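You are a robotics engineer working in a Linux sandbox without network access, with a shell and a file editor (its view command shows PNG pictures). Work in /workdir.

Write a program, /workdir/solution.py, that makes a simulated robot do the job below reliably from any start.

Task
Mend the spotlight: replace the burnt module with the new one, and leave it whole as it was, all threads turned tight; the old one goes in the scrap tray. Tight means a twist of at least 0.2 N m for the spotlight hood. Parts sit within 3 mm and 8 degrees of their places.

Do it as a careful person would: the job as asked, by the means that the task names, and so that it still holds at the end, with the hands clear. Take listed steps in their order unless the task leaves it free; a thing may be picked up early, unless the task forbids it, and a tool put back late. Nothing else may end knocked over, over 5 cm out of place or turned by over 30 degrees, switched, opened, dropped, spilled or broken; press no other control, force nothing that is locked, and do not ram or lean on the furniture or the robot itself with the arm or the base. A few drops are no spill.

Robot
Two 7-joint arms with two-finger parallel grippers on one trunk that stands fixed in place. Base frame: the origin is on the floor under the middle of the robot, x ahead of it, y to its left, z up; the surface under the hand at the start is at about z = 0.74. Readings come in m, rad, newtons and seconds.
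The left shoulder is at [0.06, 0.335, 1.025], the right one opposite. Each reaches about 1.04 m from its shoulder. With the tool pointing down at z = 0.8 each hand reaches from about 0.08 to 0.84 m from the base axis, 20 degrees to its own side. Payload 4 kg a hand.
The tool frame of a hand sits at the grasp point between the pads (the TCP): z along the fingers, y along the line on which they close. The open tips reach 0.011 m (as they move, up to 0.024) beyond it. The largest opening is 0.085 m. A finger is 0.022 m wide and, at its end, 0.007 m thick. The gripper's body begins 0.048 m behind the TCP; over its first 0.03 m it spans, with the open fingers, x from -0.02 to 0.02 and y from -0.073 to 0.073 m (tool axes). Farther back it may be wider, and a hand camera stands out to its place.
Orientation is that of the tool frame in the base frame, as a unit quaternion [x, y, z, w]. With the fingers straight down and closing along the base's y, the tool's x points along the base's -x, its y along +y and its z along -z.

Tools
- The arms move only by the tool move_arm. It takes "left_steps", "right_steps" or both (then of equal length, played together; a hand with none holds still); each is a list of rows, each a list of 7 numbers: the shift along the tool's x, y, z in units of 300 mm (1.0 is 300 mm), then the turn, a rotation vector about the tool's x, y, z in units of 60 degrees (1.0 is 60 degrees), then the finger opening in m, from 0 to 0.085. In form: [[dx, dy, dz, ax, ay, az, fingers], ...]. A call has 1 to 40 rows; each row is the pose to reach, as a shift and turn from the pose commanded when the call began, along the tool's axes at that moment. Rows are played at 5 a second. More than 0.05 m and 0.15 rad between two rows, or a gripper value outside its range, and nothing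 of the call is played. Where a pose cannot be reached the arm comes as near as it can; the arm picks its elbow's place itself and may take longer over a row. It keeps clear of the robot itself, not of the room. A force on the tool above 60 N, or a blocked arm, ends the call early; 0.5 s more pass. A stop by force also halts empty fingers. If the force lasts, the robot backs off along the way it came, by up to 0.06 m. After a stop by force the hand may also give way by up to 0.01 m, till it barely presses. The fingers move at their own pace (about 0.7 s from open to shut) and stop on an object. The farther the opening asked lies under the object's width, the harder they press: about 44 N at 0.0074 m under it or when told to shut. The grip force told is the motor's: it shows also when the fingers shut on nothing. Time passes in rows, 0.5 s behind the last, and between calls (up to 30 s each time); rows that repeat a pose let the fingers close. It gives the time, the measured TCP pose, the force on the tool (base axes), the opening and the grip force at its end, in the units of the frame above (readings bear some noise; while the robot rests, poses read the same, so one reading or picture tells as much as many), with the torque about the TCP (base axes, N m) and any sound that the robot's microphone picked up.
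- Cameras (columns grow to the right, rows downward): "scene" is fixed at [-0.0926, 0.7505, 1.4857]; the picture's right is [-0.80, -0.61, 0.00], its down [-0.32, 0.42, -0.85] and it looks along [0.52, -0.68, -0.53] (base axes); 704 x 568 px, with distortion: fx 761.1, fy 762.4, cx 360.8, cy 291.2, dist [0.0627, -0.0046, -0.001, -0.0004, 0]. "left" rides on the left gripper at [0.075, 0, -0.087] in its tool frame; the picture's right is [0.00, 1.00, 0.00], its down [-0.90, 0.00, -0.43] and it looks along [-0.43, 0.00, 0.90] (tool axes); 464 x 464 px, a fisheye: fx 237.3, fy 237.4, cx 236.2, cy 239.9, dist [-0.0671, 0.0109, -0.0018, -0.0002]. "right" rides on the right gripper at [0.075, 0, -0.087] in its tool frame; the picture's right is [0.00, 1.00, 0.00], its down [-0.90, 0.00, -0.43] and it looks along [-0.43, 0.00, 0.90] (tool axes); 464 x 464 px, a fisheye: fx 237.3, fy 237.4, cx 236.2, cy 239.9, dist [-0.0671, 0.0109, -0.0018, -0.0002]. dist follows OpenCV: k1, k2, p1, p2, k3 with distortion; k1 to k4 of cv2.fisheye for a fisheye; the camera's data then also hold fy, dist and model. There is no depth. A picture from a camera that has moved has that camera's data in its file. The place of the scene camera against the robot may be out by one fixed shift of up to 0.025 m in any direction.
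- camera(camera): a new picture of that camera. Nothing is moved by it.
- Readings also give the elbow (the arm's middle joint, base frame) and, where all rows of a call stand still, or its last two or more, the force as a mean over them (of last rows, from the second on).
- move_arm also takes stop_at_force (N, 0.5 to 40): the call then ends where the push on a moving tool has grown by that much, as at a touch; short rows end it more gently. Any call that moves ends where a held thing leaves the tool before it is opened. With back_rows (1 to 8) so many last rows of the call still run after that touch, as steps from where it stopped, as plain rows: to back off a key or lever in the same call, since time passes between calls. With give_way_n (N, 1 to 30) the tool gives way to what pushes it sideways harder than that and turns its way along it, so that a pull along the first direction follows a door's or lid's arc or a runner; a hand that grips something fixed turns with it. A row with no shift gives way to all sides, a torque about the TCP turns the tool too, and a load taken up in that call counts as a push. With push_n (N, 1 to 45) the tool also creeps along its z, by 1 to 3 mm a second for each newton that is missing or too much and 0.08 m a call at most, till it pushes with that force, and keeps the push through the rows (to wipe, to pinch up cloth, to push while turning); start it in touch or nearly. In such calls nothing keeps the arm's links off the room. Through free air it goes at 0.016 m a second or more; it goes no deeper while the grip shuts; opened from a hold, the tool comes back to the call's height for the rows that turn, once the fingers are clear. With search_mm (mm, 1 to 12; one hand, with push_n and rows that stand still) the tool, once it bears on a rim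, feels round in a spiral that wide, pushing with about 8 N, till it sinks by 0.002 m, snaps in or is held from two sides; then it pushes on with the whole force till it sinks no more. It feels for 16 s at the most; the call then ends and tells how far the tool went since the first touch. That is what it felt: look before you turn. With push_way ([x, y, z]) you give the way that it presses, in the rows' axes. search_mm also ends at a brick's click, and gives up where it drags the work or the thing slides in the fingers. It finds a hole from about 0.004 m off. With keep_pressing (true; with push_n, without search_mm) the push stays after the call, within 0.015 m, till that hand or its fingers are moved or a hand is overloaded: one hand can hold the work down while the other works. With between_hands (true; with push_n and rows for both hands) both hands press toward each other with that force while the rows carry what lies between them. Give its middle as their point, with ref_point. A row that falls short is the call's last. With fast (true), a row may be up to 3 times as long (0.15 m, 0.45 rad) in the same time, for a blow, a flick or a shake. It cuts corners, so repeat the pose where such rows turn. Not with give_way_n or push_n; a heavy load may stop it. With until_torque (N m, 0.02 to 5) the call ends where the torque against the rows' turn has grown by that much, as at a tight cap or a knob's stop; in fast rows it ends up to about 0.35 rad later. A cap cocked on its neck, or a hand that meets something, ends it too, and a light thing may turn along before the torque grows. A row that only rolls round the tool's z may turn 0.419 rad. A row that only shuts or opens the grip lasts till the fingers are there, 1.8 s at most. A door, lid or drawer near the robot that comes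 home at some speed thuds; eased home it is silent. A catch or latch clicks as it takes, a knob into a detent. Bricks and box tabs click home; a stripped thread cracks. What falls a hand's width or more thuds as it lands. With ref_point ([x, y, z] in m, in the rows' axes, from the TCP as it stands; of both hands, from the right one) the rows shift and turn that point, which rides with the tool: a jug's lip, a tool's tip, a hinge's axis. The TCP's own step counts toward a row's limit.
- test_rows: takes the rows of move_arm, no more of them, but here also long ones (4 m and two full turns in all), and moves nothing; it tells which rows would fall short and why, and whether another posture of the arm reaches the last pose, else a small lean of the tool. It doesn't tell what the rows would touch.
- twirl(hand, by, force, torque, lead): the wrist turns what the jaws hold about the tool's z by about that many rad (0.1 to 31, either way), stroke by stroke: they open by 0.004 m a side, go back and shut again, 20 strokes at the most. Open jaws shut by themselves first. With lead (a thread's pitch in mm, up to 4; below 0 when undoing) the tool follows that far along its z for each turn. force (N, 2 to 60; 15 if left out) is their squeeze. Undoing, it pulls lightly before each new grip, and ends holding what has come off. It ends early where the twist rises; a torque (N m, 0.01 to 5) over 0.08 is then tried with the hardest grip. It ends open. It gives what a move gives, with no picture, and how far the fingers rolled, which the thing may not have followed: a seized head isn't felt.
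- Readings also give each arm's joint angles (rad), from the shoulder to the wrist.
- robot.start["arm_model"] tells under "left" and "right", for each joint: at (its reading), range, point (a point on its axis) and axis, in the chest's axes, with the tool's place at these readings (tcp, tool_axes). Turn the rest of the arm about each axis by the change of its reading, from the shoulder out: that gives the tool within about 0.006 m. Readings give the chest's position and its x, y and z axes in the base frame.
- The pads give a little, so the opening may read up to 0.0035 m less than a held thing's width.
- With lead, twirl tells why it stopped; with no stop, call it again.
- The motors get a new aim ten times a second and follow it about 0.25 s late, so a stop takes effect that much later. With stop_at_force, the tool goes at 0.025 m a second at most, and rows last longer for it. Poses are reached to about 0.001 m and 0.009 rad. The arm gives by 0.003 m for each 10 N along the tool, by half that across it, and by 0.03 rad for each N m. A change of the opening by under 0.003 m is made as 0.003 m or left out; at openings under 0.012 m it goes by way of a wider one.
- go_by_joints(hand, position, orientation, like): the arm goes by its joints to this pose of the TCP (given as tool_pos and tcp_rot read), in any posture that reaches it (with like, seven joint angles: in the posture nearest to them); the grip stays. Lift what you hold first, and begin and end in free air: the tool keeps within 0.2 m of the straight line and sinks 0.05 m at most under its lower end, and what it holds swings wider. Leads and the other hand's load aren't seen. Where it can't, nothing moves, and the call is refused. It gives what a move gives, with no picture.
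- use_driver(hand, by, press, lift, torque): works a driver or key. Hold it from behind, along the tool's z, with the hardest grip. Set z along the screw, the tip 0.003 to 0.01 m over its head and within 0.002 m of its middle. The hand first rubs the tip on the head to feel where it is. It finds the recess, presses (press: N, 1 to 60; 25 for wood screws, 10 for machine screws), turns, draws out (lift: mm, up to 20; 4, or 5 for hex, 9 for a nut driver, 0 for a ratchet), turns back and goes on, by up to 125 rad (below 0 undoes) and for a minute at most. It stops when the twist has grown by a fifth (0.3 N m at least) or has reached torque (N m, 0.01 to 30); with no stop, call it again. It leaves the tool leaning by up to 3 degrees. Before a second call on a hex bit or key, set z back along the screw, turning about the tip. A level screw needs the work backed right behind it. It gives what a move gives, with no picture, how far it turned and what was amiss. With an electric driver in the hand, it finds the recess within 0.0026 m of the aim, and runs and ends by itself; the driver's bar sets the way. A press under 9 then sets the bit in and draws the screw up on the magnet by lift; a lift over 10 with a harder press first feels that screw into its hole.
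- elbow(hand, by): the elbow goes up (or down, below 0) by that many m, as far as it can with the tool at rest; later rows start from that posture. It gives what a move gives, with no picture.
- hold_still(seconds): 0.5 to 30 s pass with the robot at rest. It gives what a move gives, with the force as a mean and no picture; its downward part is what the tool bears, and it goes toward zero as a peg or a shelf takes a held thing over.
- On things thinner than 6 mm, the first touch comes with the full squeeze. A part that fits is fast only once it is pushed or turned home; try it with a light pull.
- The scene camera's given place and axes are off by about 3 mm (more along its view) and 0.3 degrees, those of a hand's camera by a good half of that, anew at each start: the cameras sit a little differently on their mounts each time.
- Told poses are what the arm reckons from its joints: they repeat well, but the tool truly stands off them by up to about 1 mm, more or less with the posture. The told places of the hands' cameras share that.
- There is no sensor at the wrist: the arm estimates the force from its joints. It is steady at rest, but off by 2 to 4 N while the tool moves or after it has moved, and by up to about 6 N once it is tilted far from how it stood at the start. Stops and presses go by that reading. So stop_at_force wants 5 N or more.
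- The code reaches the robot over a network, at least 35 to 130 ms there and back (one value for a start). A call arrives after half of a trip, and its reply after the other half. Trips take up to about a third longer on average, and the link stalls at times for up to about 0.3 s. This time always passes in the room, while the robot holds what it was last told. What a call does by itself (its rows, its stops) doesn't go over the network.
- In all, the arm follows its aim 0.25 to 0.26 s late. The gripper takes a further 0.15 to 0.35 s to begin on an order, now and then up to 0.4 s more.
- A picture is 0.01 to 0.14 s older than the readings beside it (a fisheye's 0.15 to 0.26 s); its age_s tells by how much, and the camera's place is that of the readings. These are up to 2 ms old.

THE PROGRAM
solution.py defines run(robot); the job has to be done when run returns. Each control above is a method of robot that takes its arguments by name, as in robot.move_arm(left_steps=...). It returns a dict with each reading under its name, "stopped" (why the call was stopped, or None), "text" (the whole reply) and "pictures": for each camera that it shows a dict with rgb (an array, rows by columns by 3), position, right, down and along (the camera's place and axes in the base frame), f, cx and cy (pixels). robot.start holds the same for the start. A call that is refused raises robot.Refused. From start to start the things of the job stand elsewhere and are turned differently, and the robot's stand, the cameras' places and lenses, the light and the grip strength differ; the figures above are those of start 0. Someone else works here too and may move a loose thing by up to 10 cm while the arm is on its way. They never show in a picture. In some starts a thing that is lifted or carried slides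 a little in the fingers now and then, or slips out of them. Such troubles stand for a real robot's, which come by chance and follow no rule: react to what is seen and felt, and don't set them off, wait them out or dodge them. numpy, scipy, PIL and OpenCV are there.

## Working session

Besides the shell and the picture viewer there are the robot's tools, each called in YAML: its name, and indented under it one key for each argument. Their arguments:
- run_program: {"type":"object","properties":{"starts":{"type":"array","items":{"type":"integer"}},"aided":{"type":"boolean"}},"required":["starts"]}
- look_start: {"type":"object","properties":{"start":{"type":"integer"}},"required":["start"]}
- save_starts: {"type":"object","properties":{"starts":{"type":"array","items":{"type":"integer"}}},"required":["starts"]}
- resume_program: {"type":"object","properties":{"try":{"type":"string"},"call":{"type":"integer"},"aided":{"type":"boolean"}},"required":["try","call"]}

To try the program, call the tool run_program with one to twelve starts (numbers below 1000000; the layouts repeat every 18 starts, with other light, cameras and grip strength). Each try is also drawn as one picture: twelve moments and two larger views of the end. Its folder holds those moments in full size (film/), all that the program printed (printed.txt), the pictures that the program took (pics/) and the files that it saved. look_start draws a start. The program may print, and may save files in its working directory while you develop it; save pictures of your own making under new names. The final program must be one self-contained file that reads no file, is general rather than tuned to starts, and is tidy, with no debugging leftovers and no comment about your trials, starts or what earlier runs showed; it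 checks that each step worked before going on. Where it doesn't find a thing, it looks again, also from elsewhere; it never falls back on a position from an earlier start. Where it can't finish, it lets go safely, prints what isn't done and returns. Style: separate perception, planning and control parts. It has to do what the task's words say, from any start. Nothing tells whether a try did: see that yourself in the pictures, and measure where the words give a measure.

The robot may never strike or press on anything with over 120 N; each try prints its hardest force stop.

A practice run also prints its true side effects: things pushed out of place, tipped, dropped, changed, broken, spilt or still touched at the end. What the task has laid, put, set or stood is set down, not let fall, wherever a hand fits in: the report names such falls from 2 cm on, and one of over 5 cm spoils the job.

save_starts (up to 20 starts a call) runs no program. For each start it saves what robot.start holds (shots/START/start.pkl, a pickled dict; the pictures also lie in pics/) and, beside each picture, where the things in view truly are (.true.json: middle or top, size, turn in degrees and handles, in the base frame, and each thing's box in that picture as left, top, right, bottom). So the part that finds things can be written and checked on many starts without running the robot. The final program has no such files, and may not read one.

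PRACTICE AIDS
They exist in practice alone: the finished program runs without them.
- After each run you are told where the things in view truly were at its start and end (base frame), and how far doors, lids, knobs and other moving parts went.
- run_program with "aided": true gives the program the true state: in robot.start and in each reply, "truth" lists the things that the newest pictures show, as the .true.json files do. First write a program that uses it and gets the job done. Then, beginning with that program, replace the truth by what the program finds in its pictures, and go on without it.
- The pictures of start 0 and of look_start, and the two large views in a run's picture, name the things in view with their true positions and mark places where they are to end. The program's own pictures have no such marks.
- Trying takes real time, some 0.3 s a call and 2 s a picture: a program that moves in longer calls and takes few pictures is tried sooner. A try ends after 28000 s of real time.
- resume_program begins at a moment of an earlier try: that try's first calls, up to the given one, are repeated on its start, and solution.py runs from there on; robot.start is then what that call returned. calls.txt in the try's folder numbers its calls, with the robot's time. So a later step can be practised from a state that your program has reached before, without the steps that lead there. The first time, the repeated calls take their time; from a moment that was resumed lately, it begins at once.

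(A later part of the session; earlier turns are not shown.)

View /tmp/m0.png

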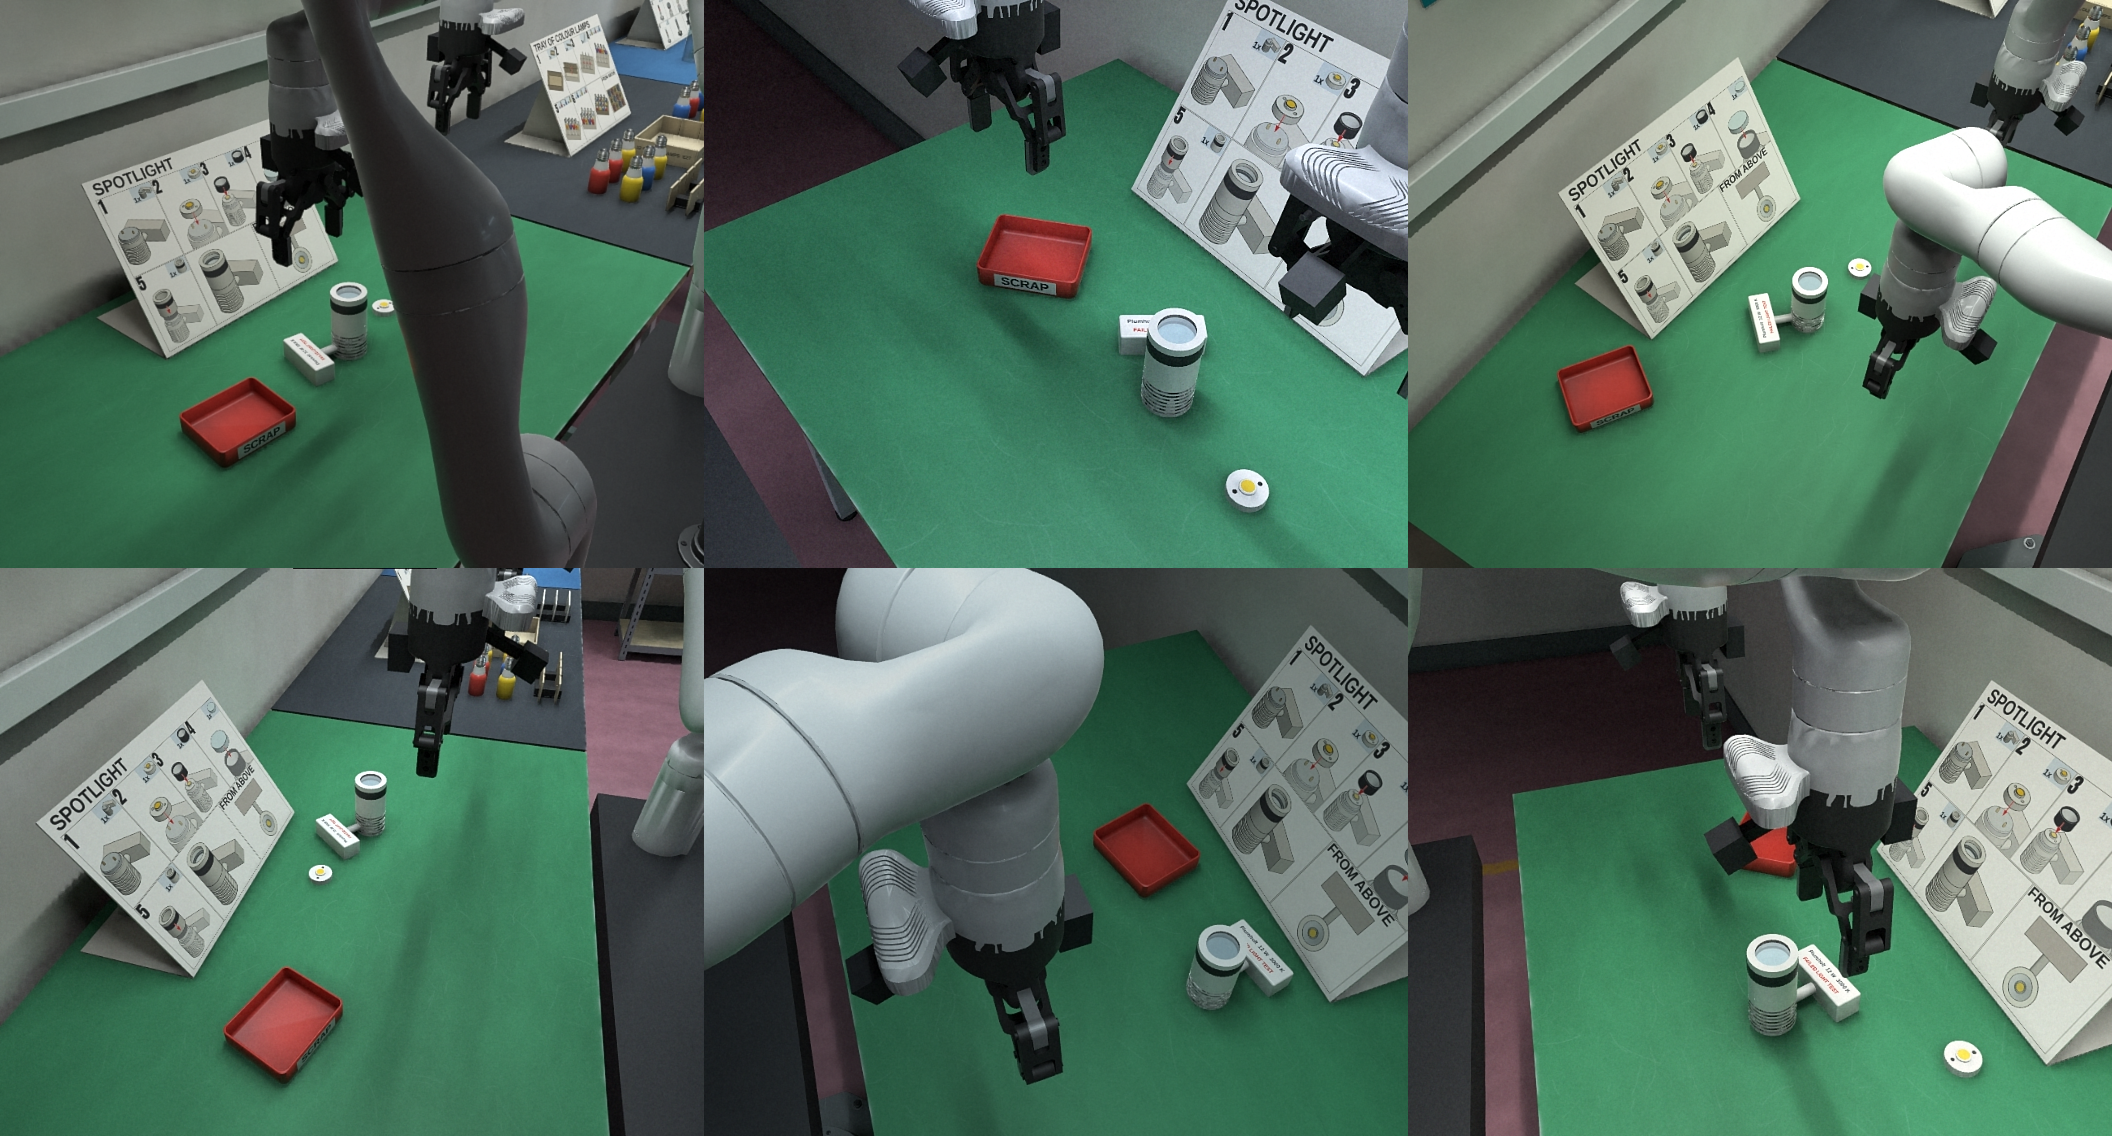

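View /tmp/m1.png

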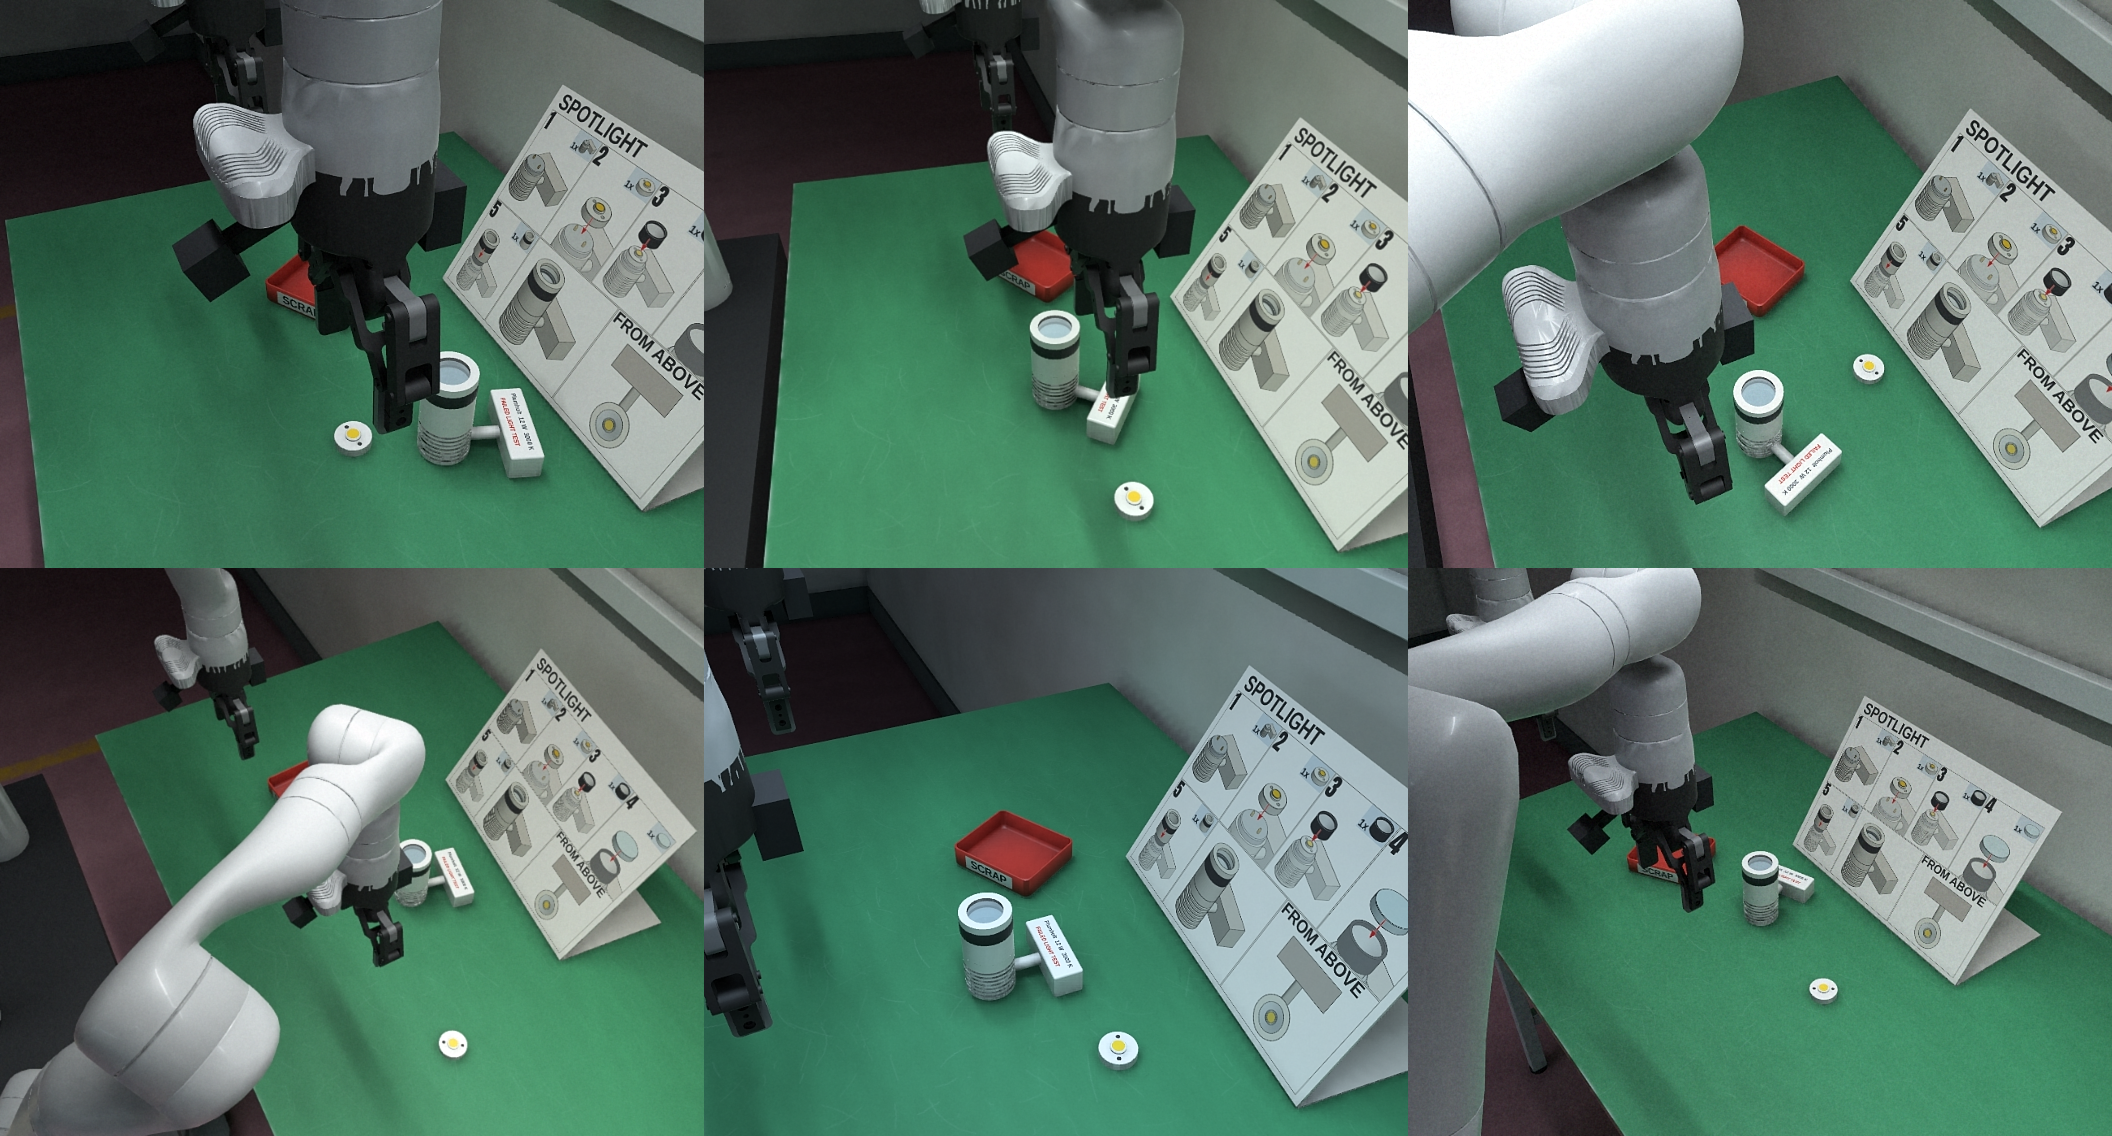

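View /tmp/m2.png

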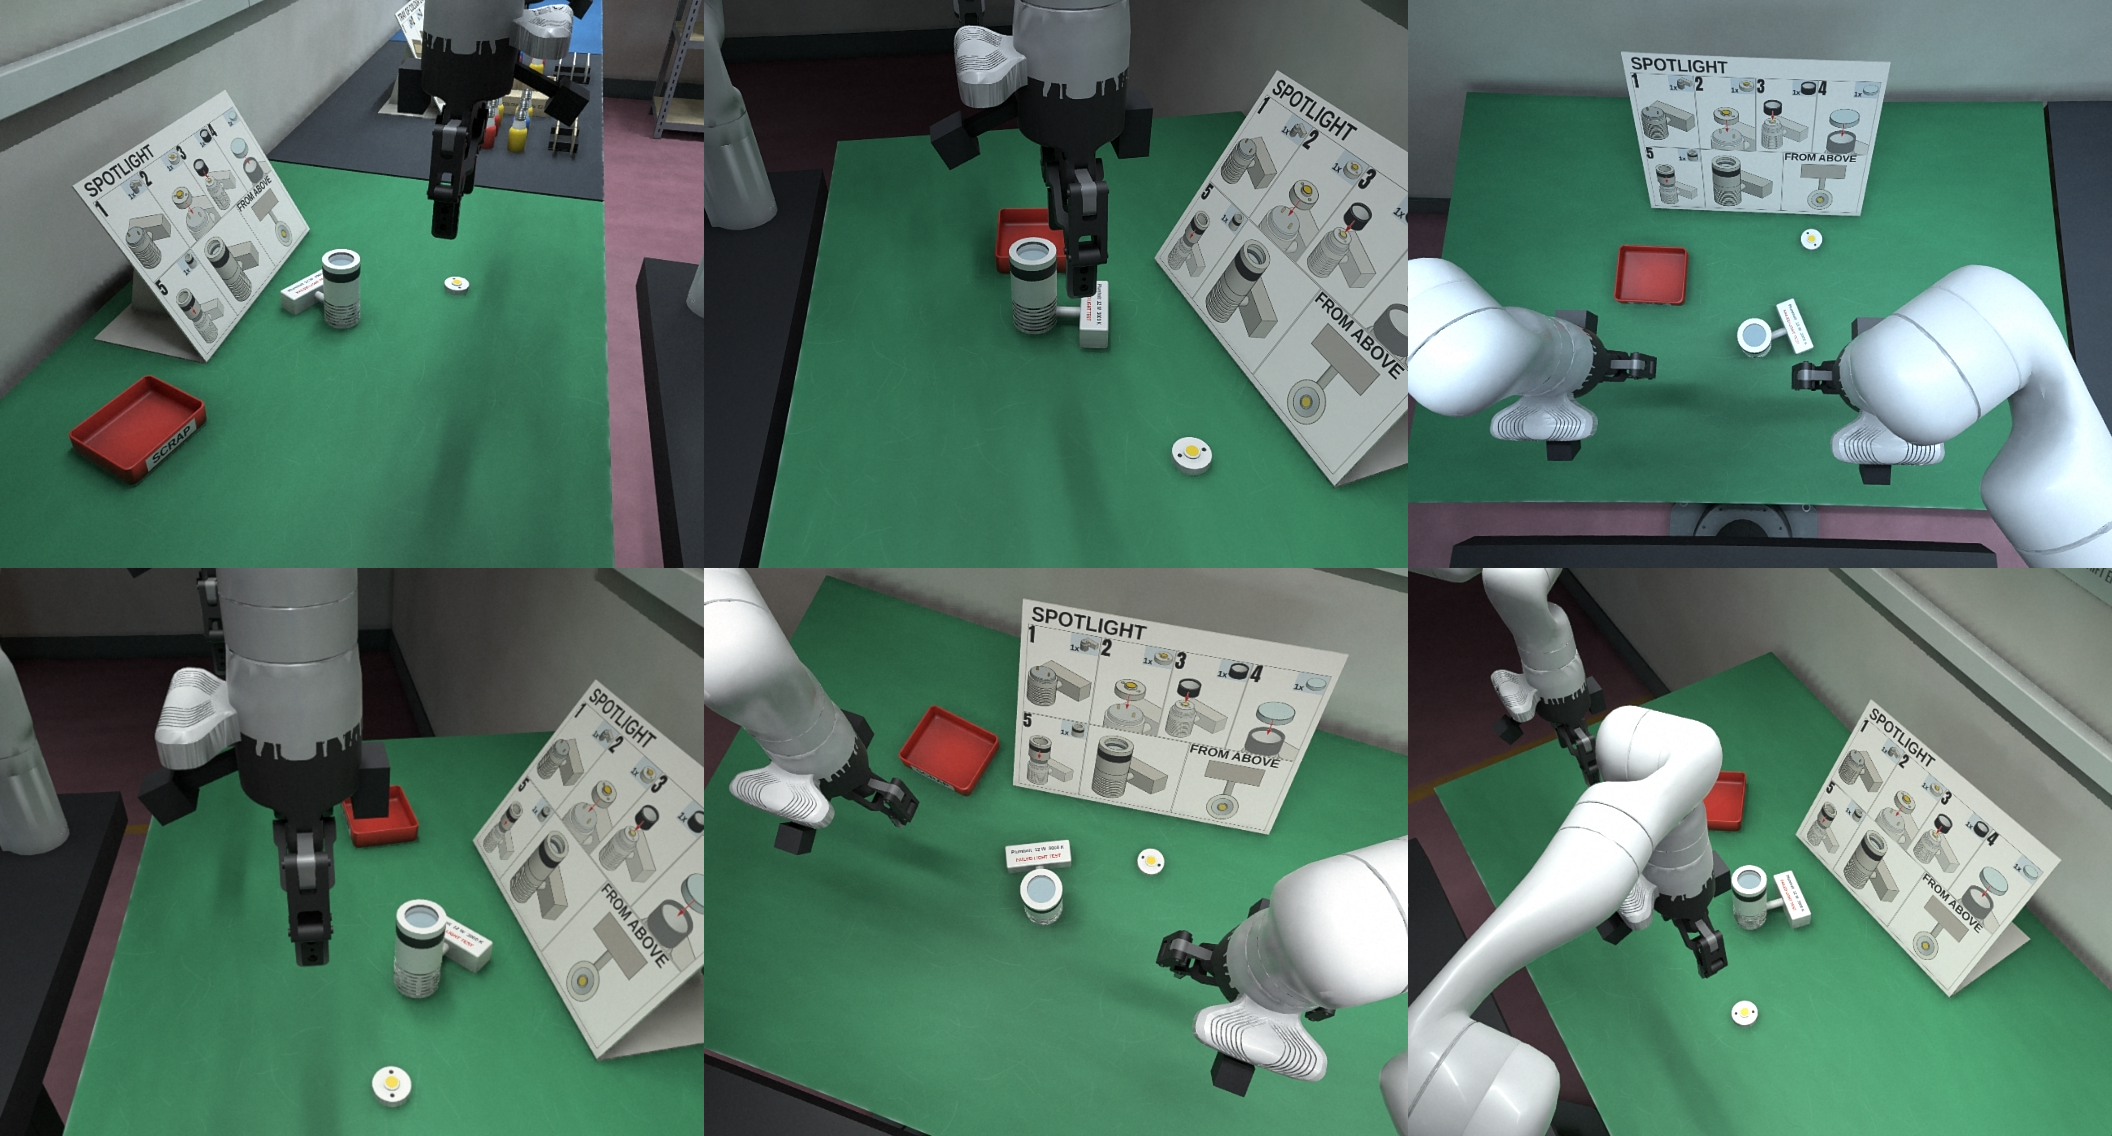

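```bash
cd /workdir; python3 - <<'E'
import pickle,json,numpy as np,cv2
from PIL import Image
d=pickle.load(open('shots/16/start.pkl','rb'))
im=d['pictures']['scene']['rgb']
src=np.float32([[319,31],[644,87],[565,266],[310,217]])
H=cv2.getPerspectiveTransform(src,np.float32([[0,0],[1600,0],[1600,1130],[0,1130]]))
Image.fromarray(cv2.warpPerspective(im,H,(1600,1130),flags=cv2.INTER_CUBIC)).save('/tmp/card.png')
im=Image.new('RGB',(464*4,464*3))
for i in range(6):
    d=pickle.load(open(f'shots/{i*3+1}/start.pkl','rb'))
    for j,c in enumerate(('right','left')):
        im.paste(Image.fromarray(d['pictures'][c]['rgb']),(((i%2)*2+j)*464,(i//2)*464))
im.save('/tmp/h.png')
E
```

```text
(no output)
```

View /tmp/card.png

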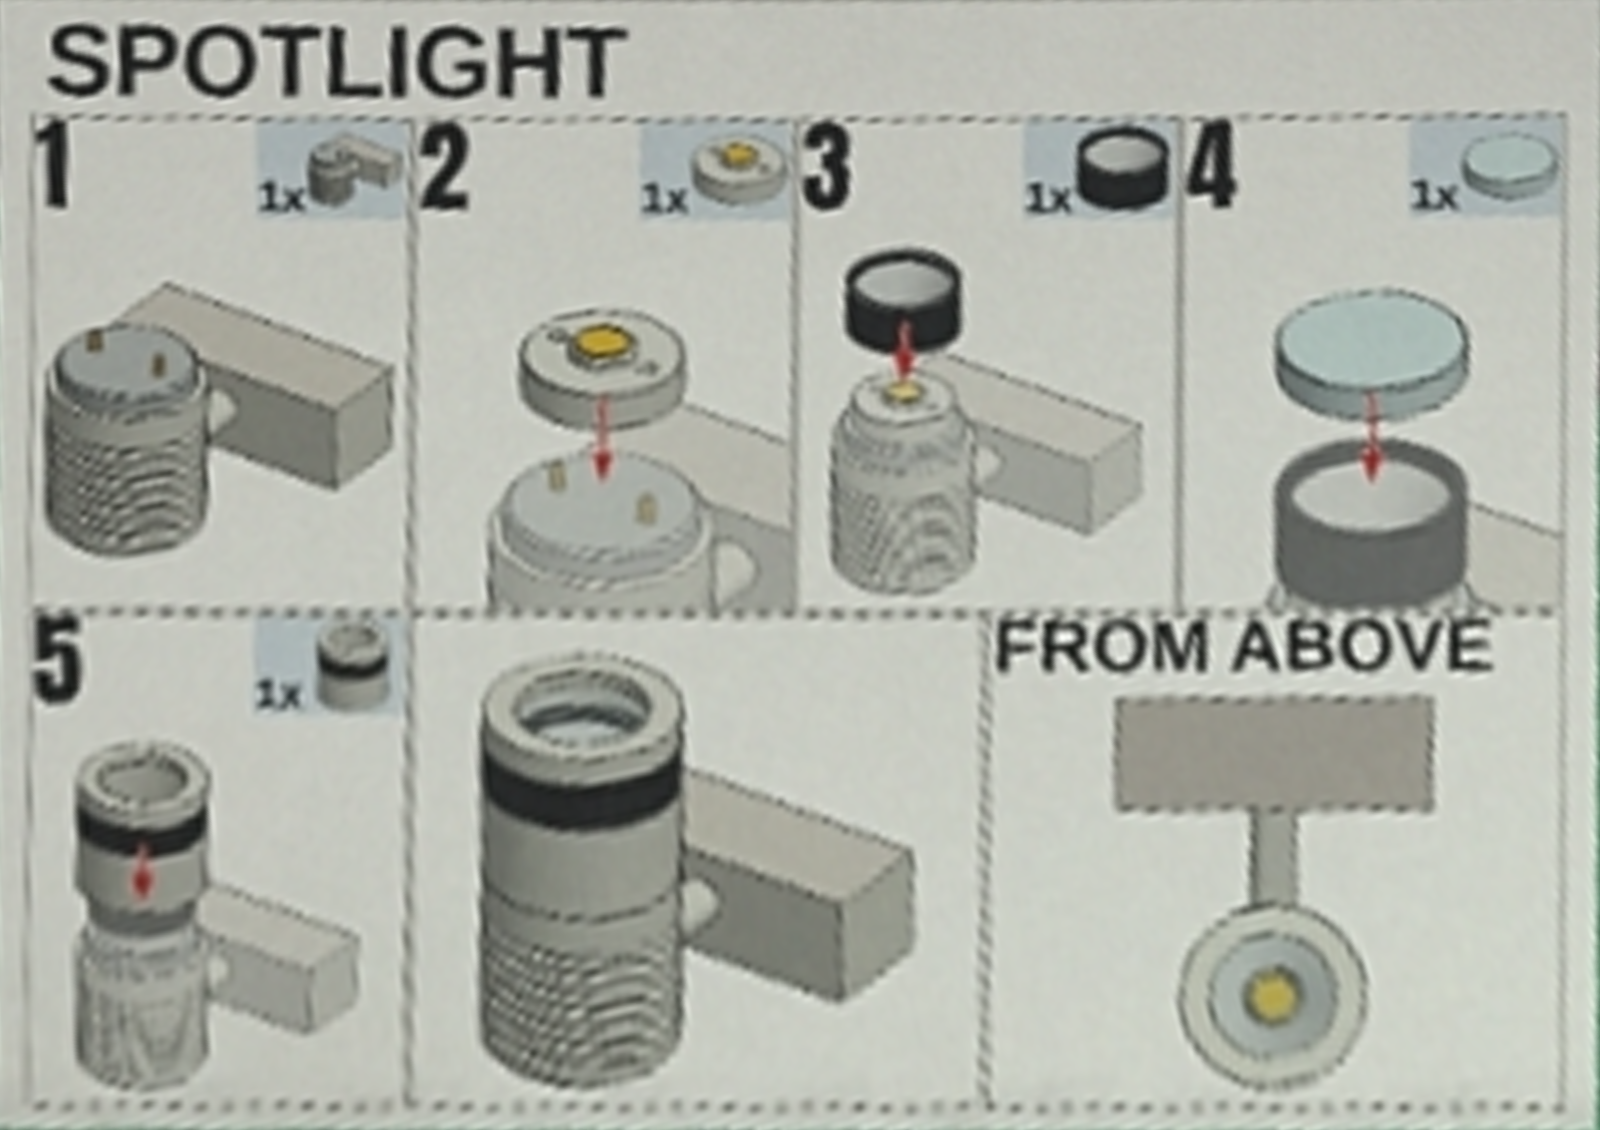

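View /tmp/h.png

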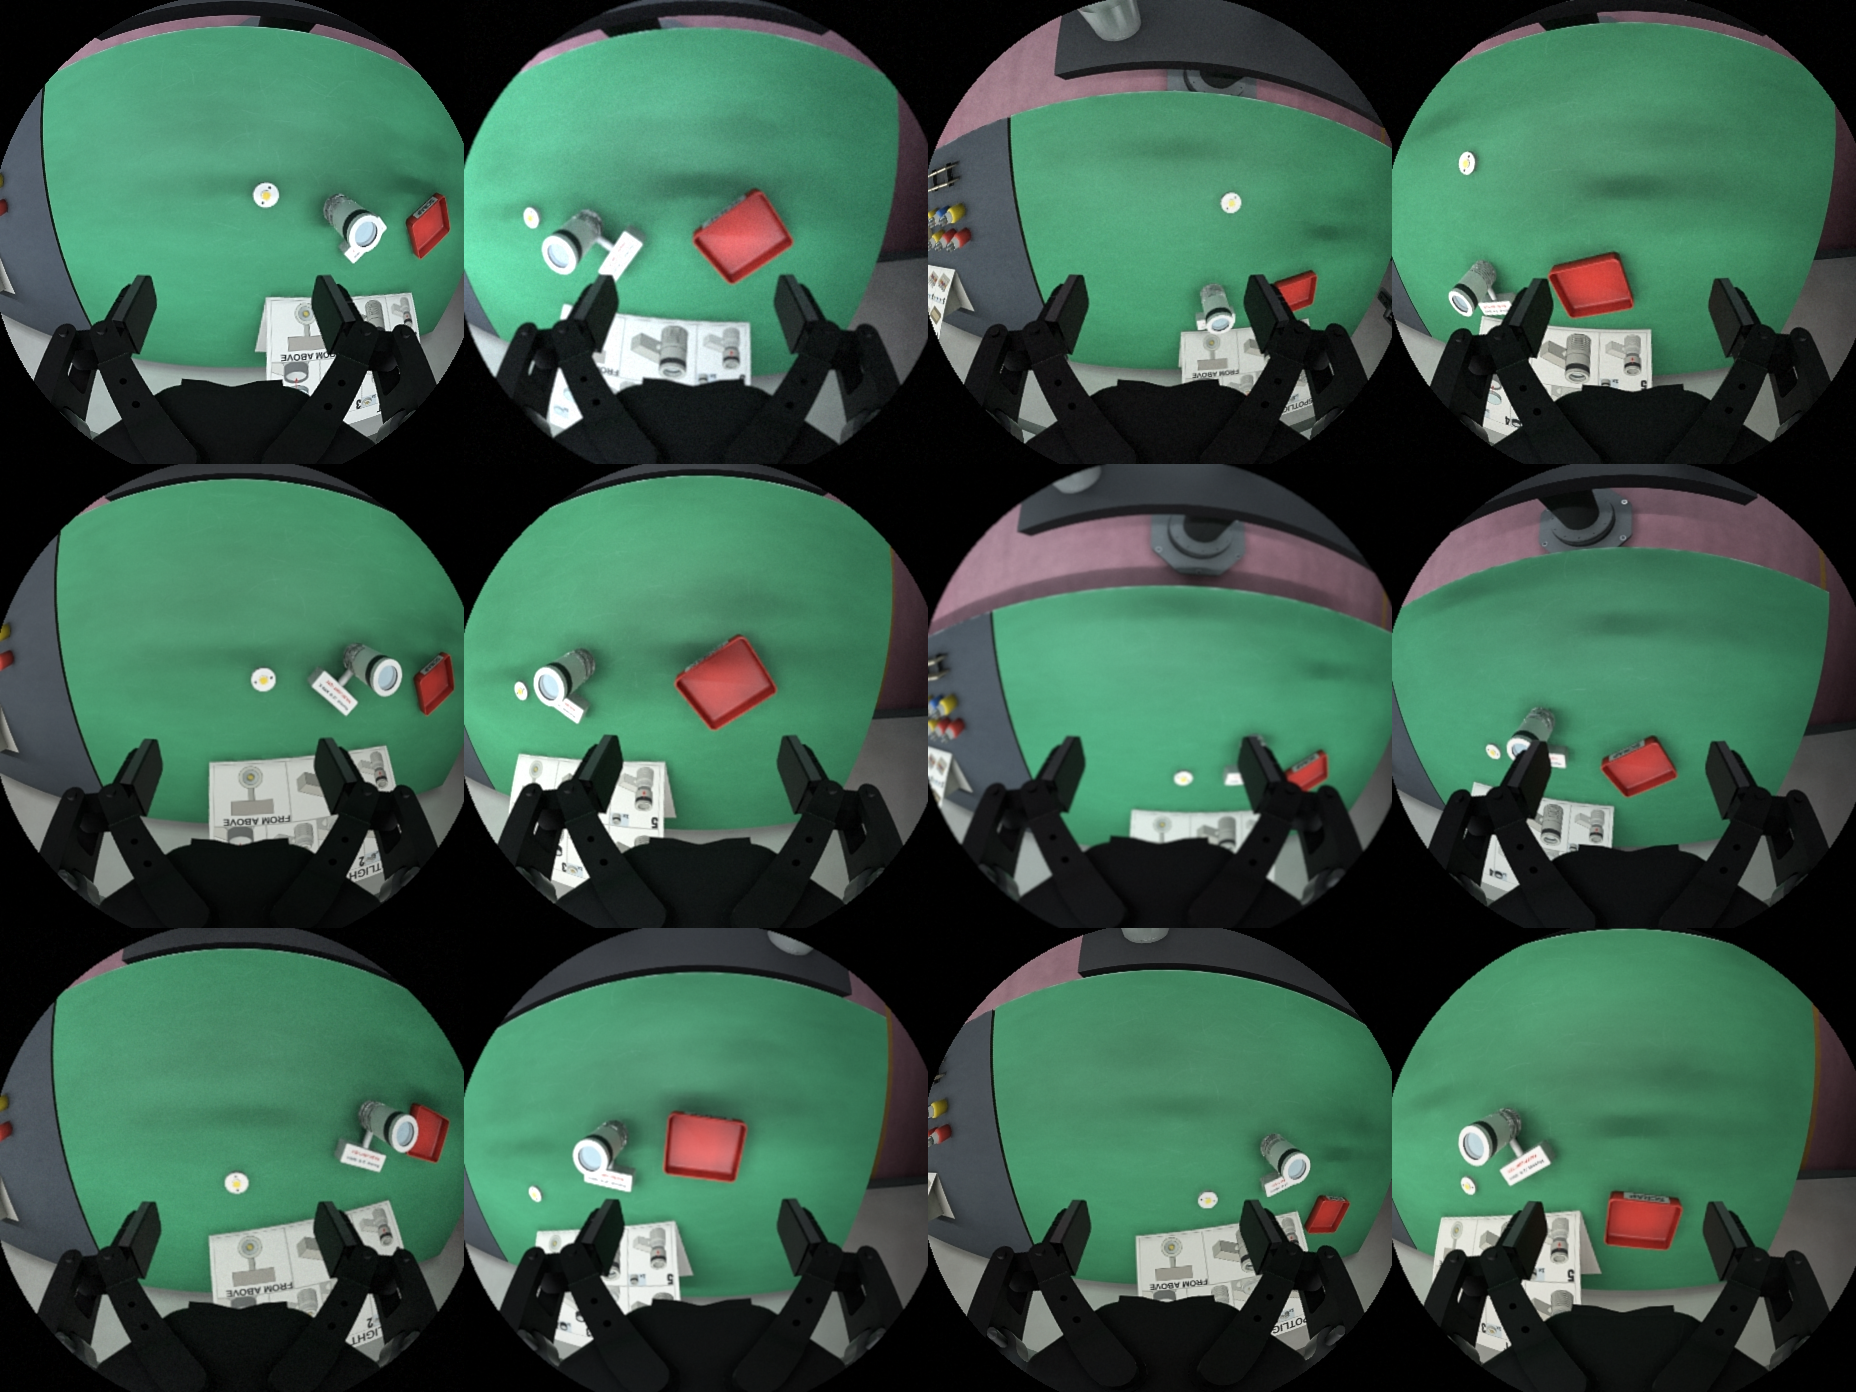

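```bash
mkdir -p /workdir/dev; cd /workdir; cat > dev/lib0.py <<'E'
import numpy as np, pickle
from scipy.spatial.transform import Rotation as Rot

def down(yaw, tilt=0.0):
    c, s = np.cos(yaw), np.sin(yaw)
    R = np.array([[-c, -s, 0], [-s, c, 0], [0, 0, -1.0]]).T
    return R @ Rot.from_rotvec([0, tilt, 0]).as_matrix()

class Arms:
    def __init__(s, robot):
        s.r = robot; s.last = robot.start
        s.grip = {h: min(0.085, robot.start[h + '_gripper_width']) for h in ('left', 'right')}
        s.truth = {}
        s.note(robot.start)
        s.n = 0
    def note(s, rep):
        if 'left_tool_pos' in rep: s.last = rep
        for t in rep.get('truth', []) or []:
            if 'centre' in t: s.truth[t['name']] = t
        return rep
    def pose(s, h):
        return np.array(s.last[h + '_tool_pos']), Rot.from_quat(s.last[h + '_tcp_rot']).as_matrix()
    def rows(s, h, p, R, grip, step=0.04, astep=0.14, n=None):
        p0, R0 = s.pose(h)
        if p is None: p = p0
        if R is None: R = R0
        d = R0.T @ (np.array(p) - p0); w = Rot.from_matrix(R0.T @ R).as_rotvec()
        n = n or max(1, int(np.ceil(max(np.linalg.norm(d) / step, np.linalg.norm(w) / astep))))
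        return [[*(d * k / n / 0.3), *(w * k / n / (np.pi / 3)), grip] for k in range(1, n + 1)]
    def go(s, h, p=None, R=None, grip=None, step=0.04, hold=0, show=False, **kw):
        if grip is not None: s.grip[h] = grip
        rows = s.rows(h, p, R, s.grip[h], step)
        rows += [rows[-1]] * hold
        rep = s.note(s.r.move_arm(**{h + '_steps': [[float(x) for x in r] for r in rows]}, **kw))
        s.show(h, rep, show)
        return rep
    def show(s, h, rep, full=False):
        if full: print(rep['text'])
        else: print('t', rep['time'], h, rep[h + '_tool_pos'], 'w', rep[h + '_gripper_width'], 'gf', rep[h + '_finger_force'], 'F', rep[h + '_wrist_force'], 'T', rep[h + '_wrist_torque'], 'q7', rep[h+'_joint angles'][6], rep['stopped'])
    def pic(s, cam, name=None):
        rep = s.note(s.r.camera(camera=cam))
        p = rep['pictures'][cam]
        if name: pickle.dump((p, {k: v for k, v in s.last.items() if k != 'pictures'}, rep.get('truth')), open(name + '.pkl', 'wb'))
        return p
E
cat > solution.py <<'E'
import sys; sys.path.insert(0,'/workdir/dev')
from lib0 import *
def run(robot):
    a=Arms(robot)
    print(a.truth)
    c=np.array(a.truth['spotlight hood']['centre'])
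    a.go('left',[0.42,0.35,1.05],down(0),show=True)
    r=a.go('right',[c[0],c[1],0.92],down(0),show=True)
    print(r.keys(), r['pictures'].keys())
    rep=robot.camera(camera='right'); print(rep.keys(), rep['text'])
    a.go('right',[c[0],c[1],0.84],down(0))
    a.pic('right'); a.pic('scene')
    rep=a.note(robot.twirl(hand='right',by=-1.0,force=30,lead=-1.5)); print(rep['text'])
    a.pic('right'); a.pic('scene')
    print(a.truth)
E
```

```text
(no output)
```

run_program:
  starts: [1]
  aided: true

```text
start 1: the program ran to its end; ended at 19 s after 9 calls; force stops 0; side effects: none; picture: runs/002_start1/film.png
truly, at the start (base frame, m): spotlight body middle [0.584, 0.048, 0.777], turned -39.0 degrees; module middle [0.541, -0.113, 0.747], turned -22.0 degrees; spotlight lens middle [0.563, 0.022, 0.844], turned -39.0 degrees; spotlight hood middle [0.563, 0.022, 0.827], turned -39.0 degrees; scrap tray top [0.582, 0.285, 0.744], turned -52.0 degrees; scrap tray middle [0.582, 0.285, 0.756], turned -52.0 degrees; leaflet middle [0.865, 0.103, 0.873], turned -94.0 degrees
truly, at the end (base frame, m): spotlight body middle [0.553, 0.054, 0.777], turned 18.0 degrees; module middle [0.541, -0.113, 0.747], turned -22.0 degrees; spotlight lens middle [0.563, 0.022, 0.844], turned 17.0 degrees; spotlight hood middle [0.563, 0.022, 0.827], turned 18.0 degrees; scrap tray top [0.582, 0.285, 0.744], turned -52.0 degrees; scrap tray middle [0.582, 0.285, 0.756], turned -52.0 degrees; leaflet middle [0.865, 0.103, 0.873], turned -94.0 degrees
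axes: [[1.0, 0.0001, 0.0], [-0.0001, 1.0, 0.0], [0.0, 0.0, 1.0]]
dict_keys(['stopped', 'text', 'time', 'left_tool_pos', 'left_tcp_rot', 'left_wrist_force', 'left_wrist_torque', 'left_gripper_width', 'left_finger_force', 'left_joint angles', 'left_elbow', 'right_tool_pos', 'right_tcp_rot', 'right_wrist_force', 'right_wrist_torque', 'right_gripper_width', 'right_finger_force', 'right_joint angles', 'right_elbow', "right joints allow a turn about the tool's z of", 'chest position', 'chest axes', 'truth', 'pictures']) dict_keys([])
dict_keys(['stopped', 'text', 'taken', 'truth', 'pictures']) taken
t 4.5 right [0.5632, 0.0221, 0.8406] w 0.0853 gf 0.1 F [-1.6, 1.1, 2.0] T [-0.24, -0.24, 0.12] q7 2.232 None
time: 18.9
left_tool_pos: [0.42, 0.3498, 1.0498]
left_tcp_rot: [-0.001, 1.0, 0.0, -0.001]
left_wrist_force: [-0.4, 1.0, 0.2]
left_mean force: [-0.42, 0.95, 0.3]
left_wrist_torque: [-0.45, 0.06, 0.2]
left_gripper_width: 0.0853
left_finger_force: 0.1
left_joint angles: [-0.682, 0.204, -0.756, 1.679, 0.145, 1.318, 3.04]
left_elbow: [0.1179, 0.3869, 1.4382]
right_tool_pos: [0.5622, 0.0214, 0.8403]
right_tcp_rot: [0.035, 0.999, 0.003, 0.003]
right_wrist_force: [0.5, 0.7, 0.4]
right_mean force: [0.44, 0.66, 0.51]
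right_wrist_torque: [-0.22, -0.03, 0.21]
right_gripper_width: 0.0724
right_finger_force: 0.1
right_joint angles: [0.36, 0.97, -0.567, 1.115, 0.499, 1.176, 2.166]
right_elbow: [0.385, -0.2139, 1.265]
chest position: [0.0001, 0.0002, 1.0249]
chest axes: [[1.0, 0.0, 0.0], [0.0, 1.0, 0.0], [0.0, 0.0, 1.0]]
fingers rolled: -0.995
strokes: 2
{'spotlight body': {'name': 'spotlight body', 'centre': [0.553, 0.054, 0.777], 'size': [0.1, 0.125, 0.075], 'yaw': 18.0, 'tilt': 0, 'foot_top_z': [0.74, 0.815]}, 'module': {'name': 'module', 'centre': [0.541, -0.113, 0.747], 'size': [0.042, 0.042, 0.014], 'yaw': -22.0, 'tilt': 0, 'foot_top_z': [0.74, 0.754]}, 'spotlight lens': {'name': 'spotlight lens', 'centre': [0.563, 0.022, 0.844], 'size': [0.047, 0.047, 0.012], 'yaw': 17.0, 'tilt': 0, 'foot_top_z': [0.837, 0.85]}, 'spotlight hood': {'name': 'spotlight hood', 'centre': [0.563, 0.022, 0.827], 'size': [0.058, 0.058, 0.055], 'yaw': 18.0, 'tilt': 0, 'foot_top_z': [0.8, 0.855]}, 'scrap tray': {'name': 'scrap tray', 'centre': [0.582, 0.285, 0.756], 'size': [0.13, 0.11, 0.032], 'yaw': -52.0, 'tilt': 0, 'foot_top_z': [0.74, 0.772]}, 'leaflet': {'name': 'leaflet', 'centre': [0.865, 0.103, 0.873], 'size': [0.42, 0.193, 0.265], 'yaw': -94.0, 'tilt': 0, 'foot_top_z': [0.74, 1.005]}}
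```

```bash
cd /workdir; ls -R runs/002_start1 | head -60; cat runs/002_start1/calls.txt; head -c 2500 runs/002_start1/printed.txt; grep -n "allow" runs/002_start1/printed.txt
```

```text
runs/002_start1:
calls.txt
film
film.png
pics
printed.txt
solution.py

runs/002_start1/film:
00_0s.png
01_0s.png
02_5s.png
03_5s.png
04_5s.png
05_19s.png
06_19s.png
07_19s.png
08_19s.png
09_19s.png
10_19s.png
11_19s.png

runs/002_start1/pics:
000_left.json
000_left.png
000_right.json
000_right.png
000_scene.json
000_scene.png
003_right.json
003_right.png
005_right.json
005_right.png
006_scene.json
006_scene.png
009_right.json
009_right.png
010_scene.json
010_scene.png
1 1.6 s move_arm
2 3.5 s move_arm
3 3.6 s camera
4 4.5 s move_arm
5 4.6 s camera
6 4.7 s camera
7 18.9 s twirl
8 19.0 s camera
9 19.1 s camera
{'spotlight body': {'name': 'spotlight body', 'centre': [0.584, 0.048, 0.777], 'size': [0.1, 0.125, 0.075], 'yaw': -39.0, 'tilt': 0, 'foot_top_z': [0.74, 0.815]}, 'module': {'name': 'module', 'centre': [0.541, -0.113, 0.747], 'size': [0.042, 0.042, 0.014], 'yaw': -22.0, 'tilt': 0, 'foot_top_z': [0.74, 0.754]}, 'spotlight lens': {'name': 'spotlight lens', 'centre': [0.563, 0.022, 0.844], 'size': [0.047, 0.047, 0.012], 'yaw': -39.0, 'tilt': 0, 'foot_top_z': [0.837, 0.85]}, 'spotlight hood': {'name': 'spotlight hood', 'centre': [0.563, 0.022, 0.827], 'size': [0.058, 0.058, 0.055], 'yaw': -39.0, 'tilt': 0, 'foot_top_z': [0.8, 0.855]}, 'scrap tray': {'name': 'scrap tray', 'centre': [0.582, 0.285, 0.756], 'size': [0.13, 0.11, 0.032], 'yaw': -52.0, 'tilt': 0, 'foot_top_z': [0.74, 0.772]}, 'leaflet': {'name': 'leaflet', 'centre': [0.865, 0.103, 0.873], 'size': [0.42, 0.193, 0.265], 'yaw': -94.0, 'tilt': 0, 'foot_top_z': [0.74, 1.005]}}
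time: 1.6
left_tool_pos: [0.4201, 0.3505, 1.0501]
left_tcp_rot: [-0.001, 1.0, -0.001, 0.001]
left_wrist_force: [-0.9, -0.1, 0.8]
left_wrist_torque: [-0.2, 0.07, 0.21]
left_gripper_width: 0.0853
left_finger_force: 0.1
left_joint angles: [-0.688, 0.201, -0.756, 1.681, 0.141, 1.314, 3.046]
left_elbow: [0.1171, 0.3859, 1.4379]
right_tool_pos: [0.518, -0.1635, 1.0376]
right_tcp_rot: [0.0, 1.0, 0.0, -0.001]
right_wrist_force: [0.4, 0.6, 1.6]
right_wrist_torque: [-0.08, 0.07, 0.14]
right_gripper_width: 0.0853
right_finger_force: 0.0
right_joint angles: [-0.065, 0.532, -0.709, 1.302, 0.339, 1.429, 2.52]
right_elbow: [0.2689, -0.3499, 1.3899]
left joints allow a turn about the tool's z of: [0.0, -6.283]
chest position: [-0.0, 0.0002, 1.0249]
chest axes: [[1.0, 0.0, 0.0001], [0.0, 1.0, 0.0], [-0.0001, 0.0, 1.0]]
time: 3.5
left_tool_pos: [0.42, 0.3501, 1.0499]
left_tcp_rot: [-0.002, 1.0, 0.0, -0.001]
left_wrist_force: [-0.7, 0.2, 0.9]
left_wrist_torque: [-0.38, -0.03, 0.08]
left_gripper_width: 0.0853
left_finger_force: 0.1
left_joint angles: [-0.682, 0.204, -0.756, 1.679, 0.145, 1.318, 3.04]
left_elbow: [0.1179, 0.3869, 1.4382]
right_tool_pos: [0.5632, 0.0221, 0.9199]
right_tcp_rot: [-0.001, 1.0, -0.001, -0.001]
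right_wrist_force: [-0.6, 0.6, 1.0]
right_wrist_torque: [0.01, -0.01, 0.17]
right_gripper_width: 0.0853
right_finger_force: 0.2
right_joint angles: [0.368, 0.906, -0.606, 0.979, 0.475, 1.379, 2.272]
right_elbow: [0.3691, -0.218, 1.2871]
right joints allow a turn about the tool's z of: [5.934, -0.873]
chest position: [0.0001, 0.0002, 1.19:left joints allow a turn about the tool's z of: [0.0, -6.283]
39:right joints allow a turn about the tool's z of: [5.934, -0.873]
42:dict_keys(['stopped', 'text', 'time', 'left_tool_pos', 'left_tcp_rot', 'left_wrist_force', 'left_wrist_torque', 'left_gripper_width', 'left_finger_force', 'left_joint angles', 'left_elbow', 'right_tool_pos', 'right_tcp_rot', 'right_wrist_force', 'right_wrist_torque', 'right_gripper_width', 'right_finger_force', 'right_joint angles', 'right_elbow', "right joints allow a turn about the tool's z of", 'chest position', 'chest axes', 'truth', 'pictures']) dict_keys([])
```

View /workdir/runs/002_start1/film.png

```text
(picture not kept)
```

```bash
cd /workdir; cat > dev/mont.py <<'E'
import sys
from PIL import Image
# mont.py out scale cols files...
out,sc,cols=sys.argv[1],float(sys.argv[2]),int(sys.argv[3])
ims=[Image.open(f).convert('RGB') for f in sys.argv[4:]]
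from PIL import ImageDraw
ims=[i.resize((int(i.width*sc),int(i.height*sc)),Image.BICUBIC) for i in ims]
w=max(i.width for i in ims);h=max(i.height for i in ims)
M=Image.new('RGB',(w*cols,h*((len(ims)+cols-1)//cols)))
for k,i in enumerate(ims):
    ImageDraw.Draw(i).text((2,2),'/'.join(sys.argv[4+k].split('/')[-3:]),fill=(255,255,0))
    M.paste(i,((k%cols)*w,(k//cols)*h))
M.save(out)
E
python3 dev/mont.py /tmp/a.png 2 2 runs/002_start1/pics/003_right.png runs/002_start1/pics/009_right.png
```

```text
(no output)
```

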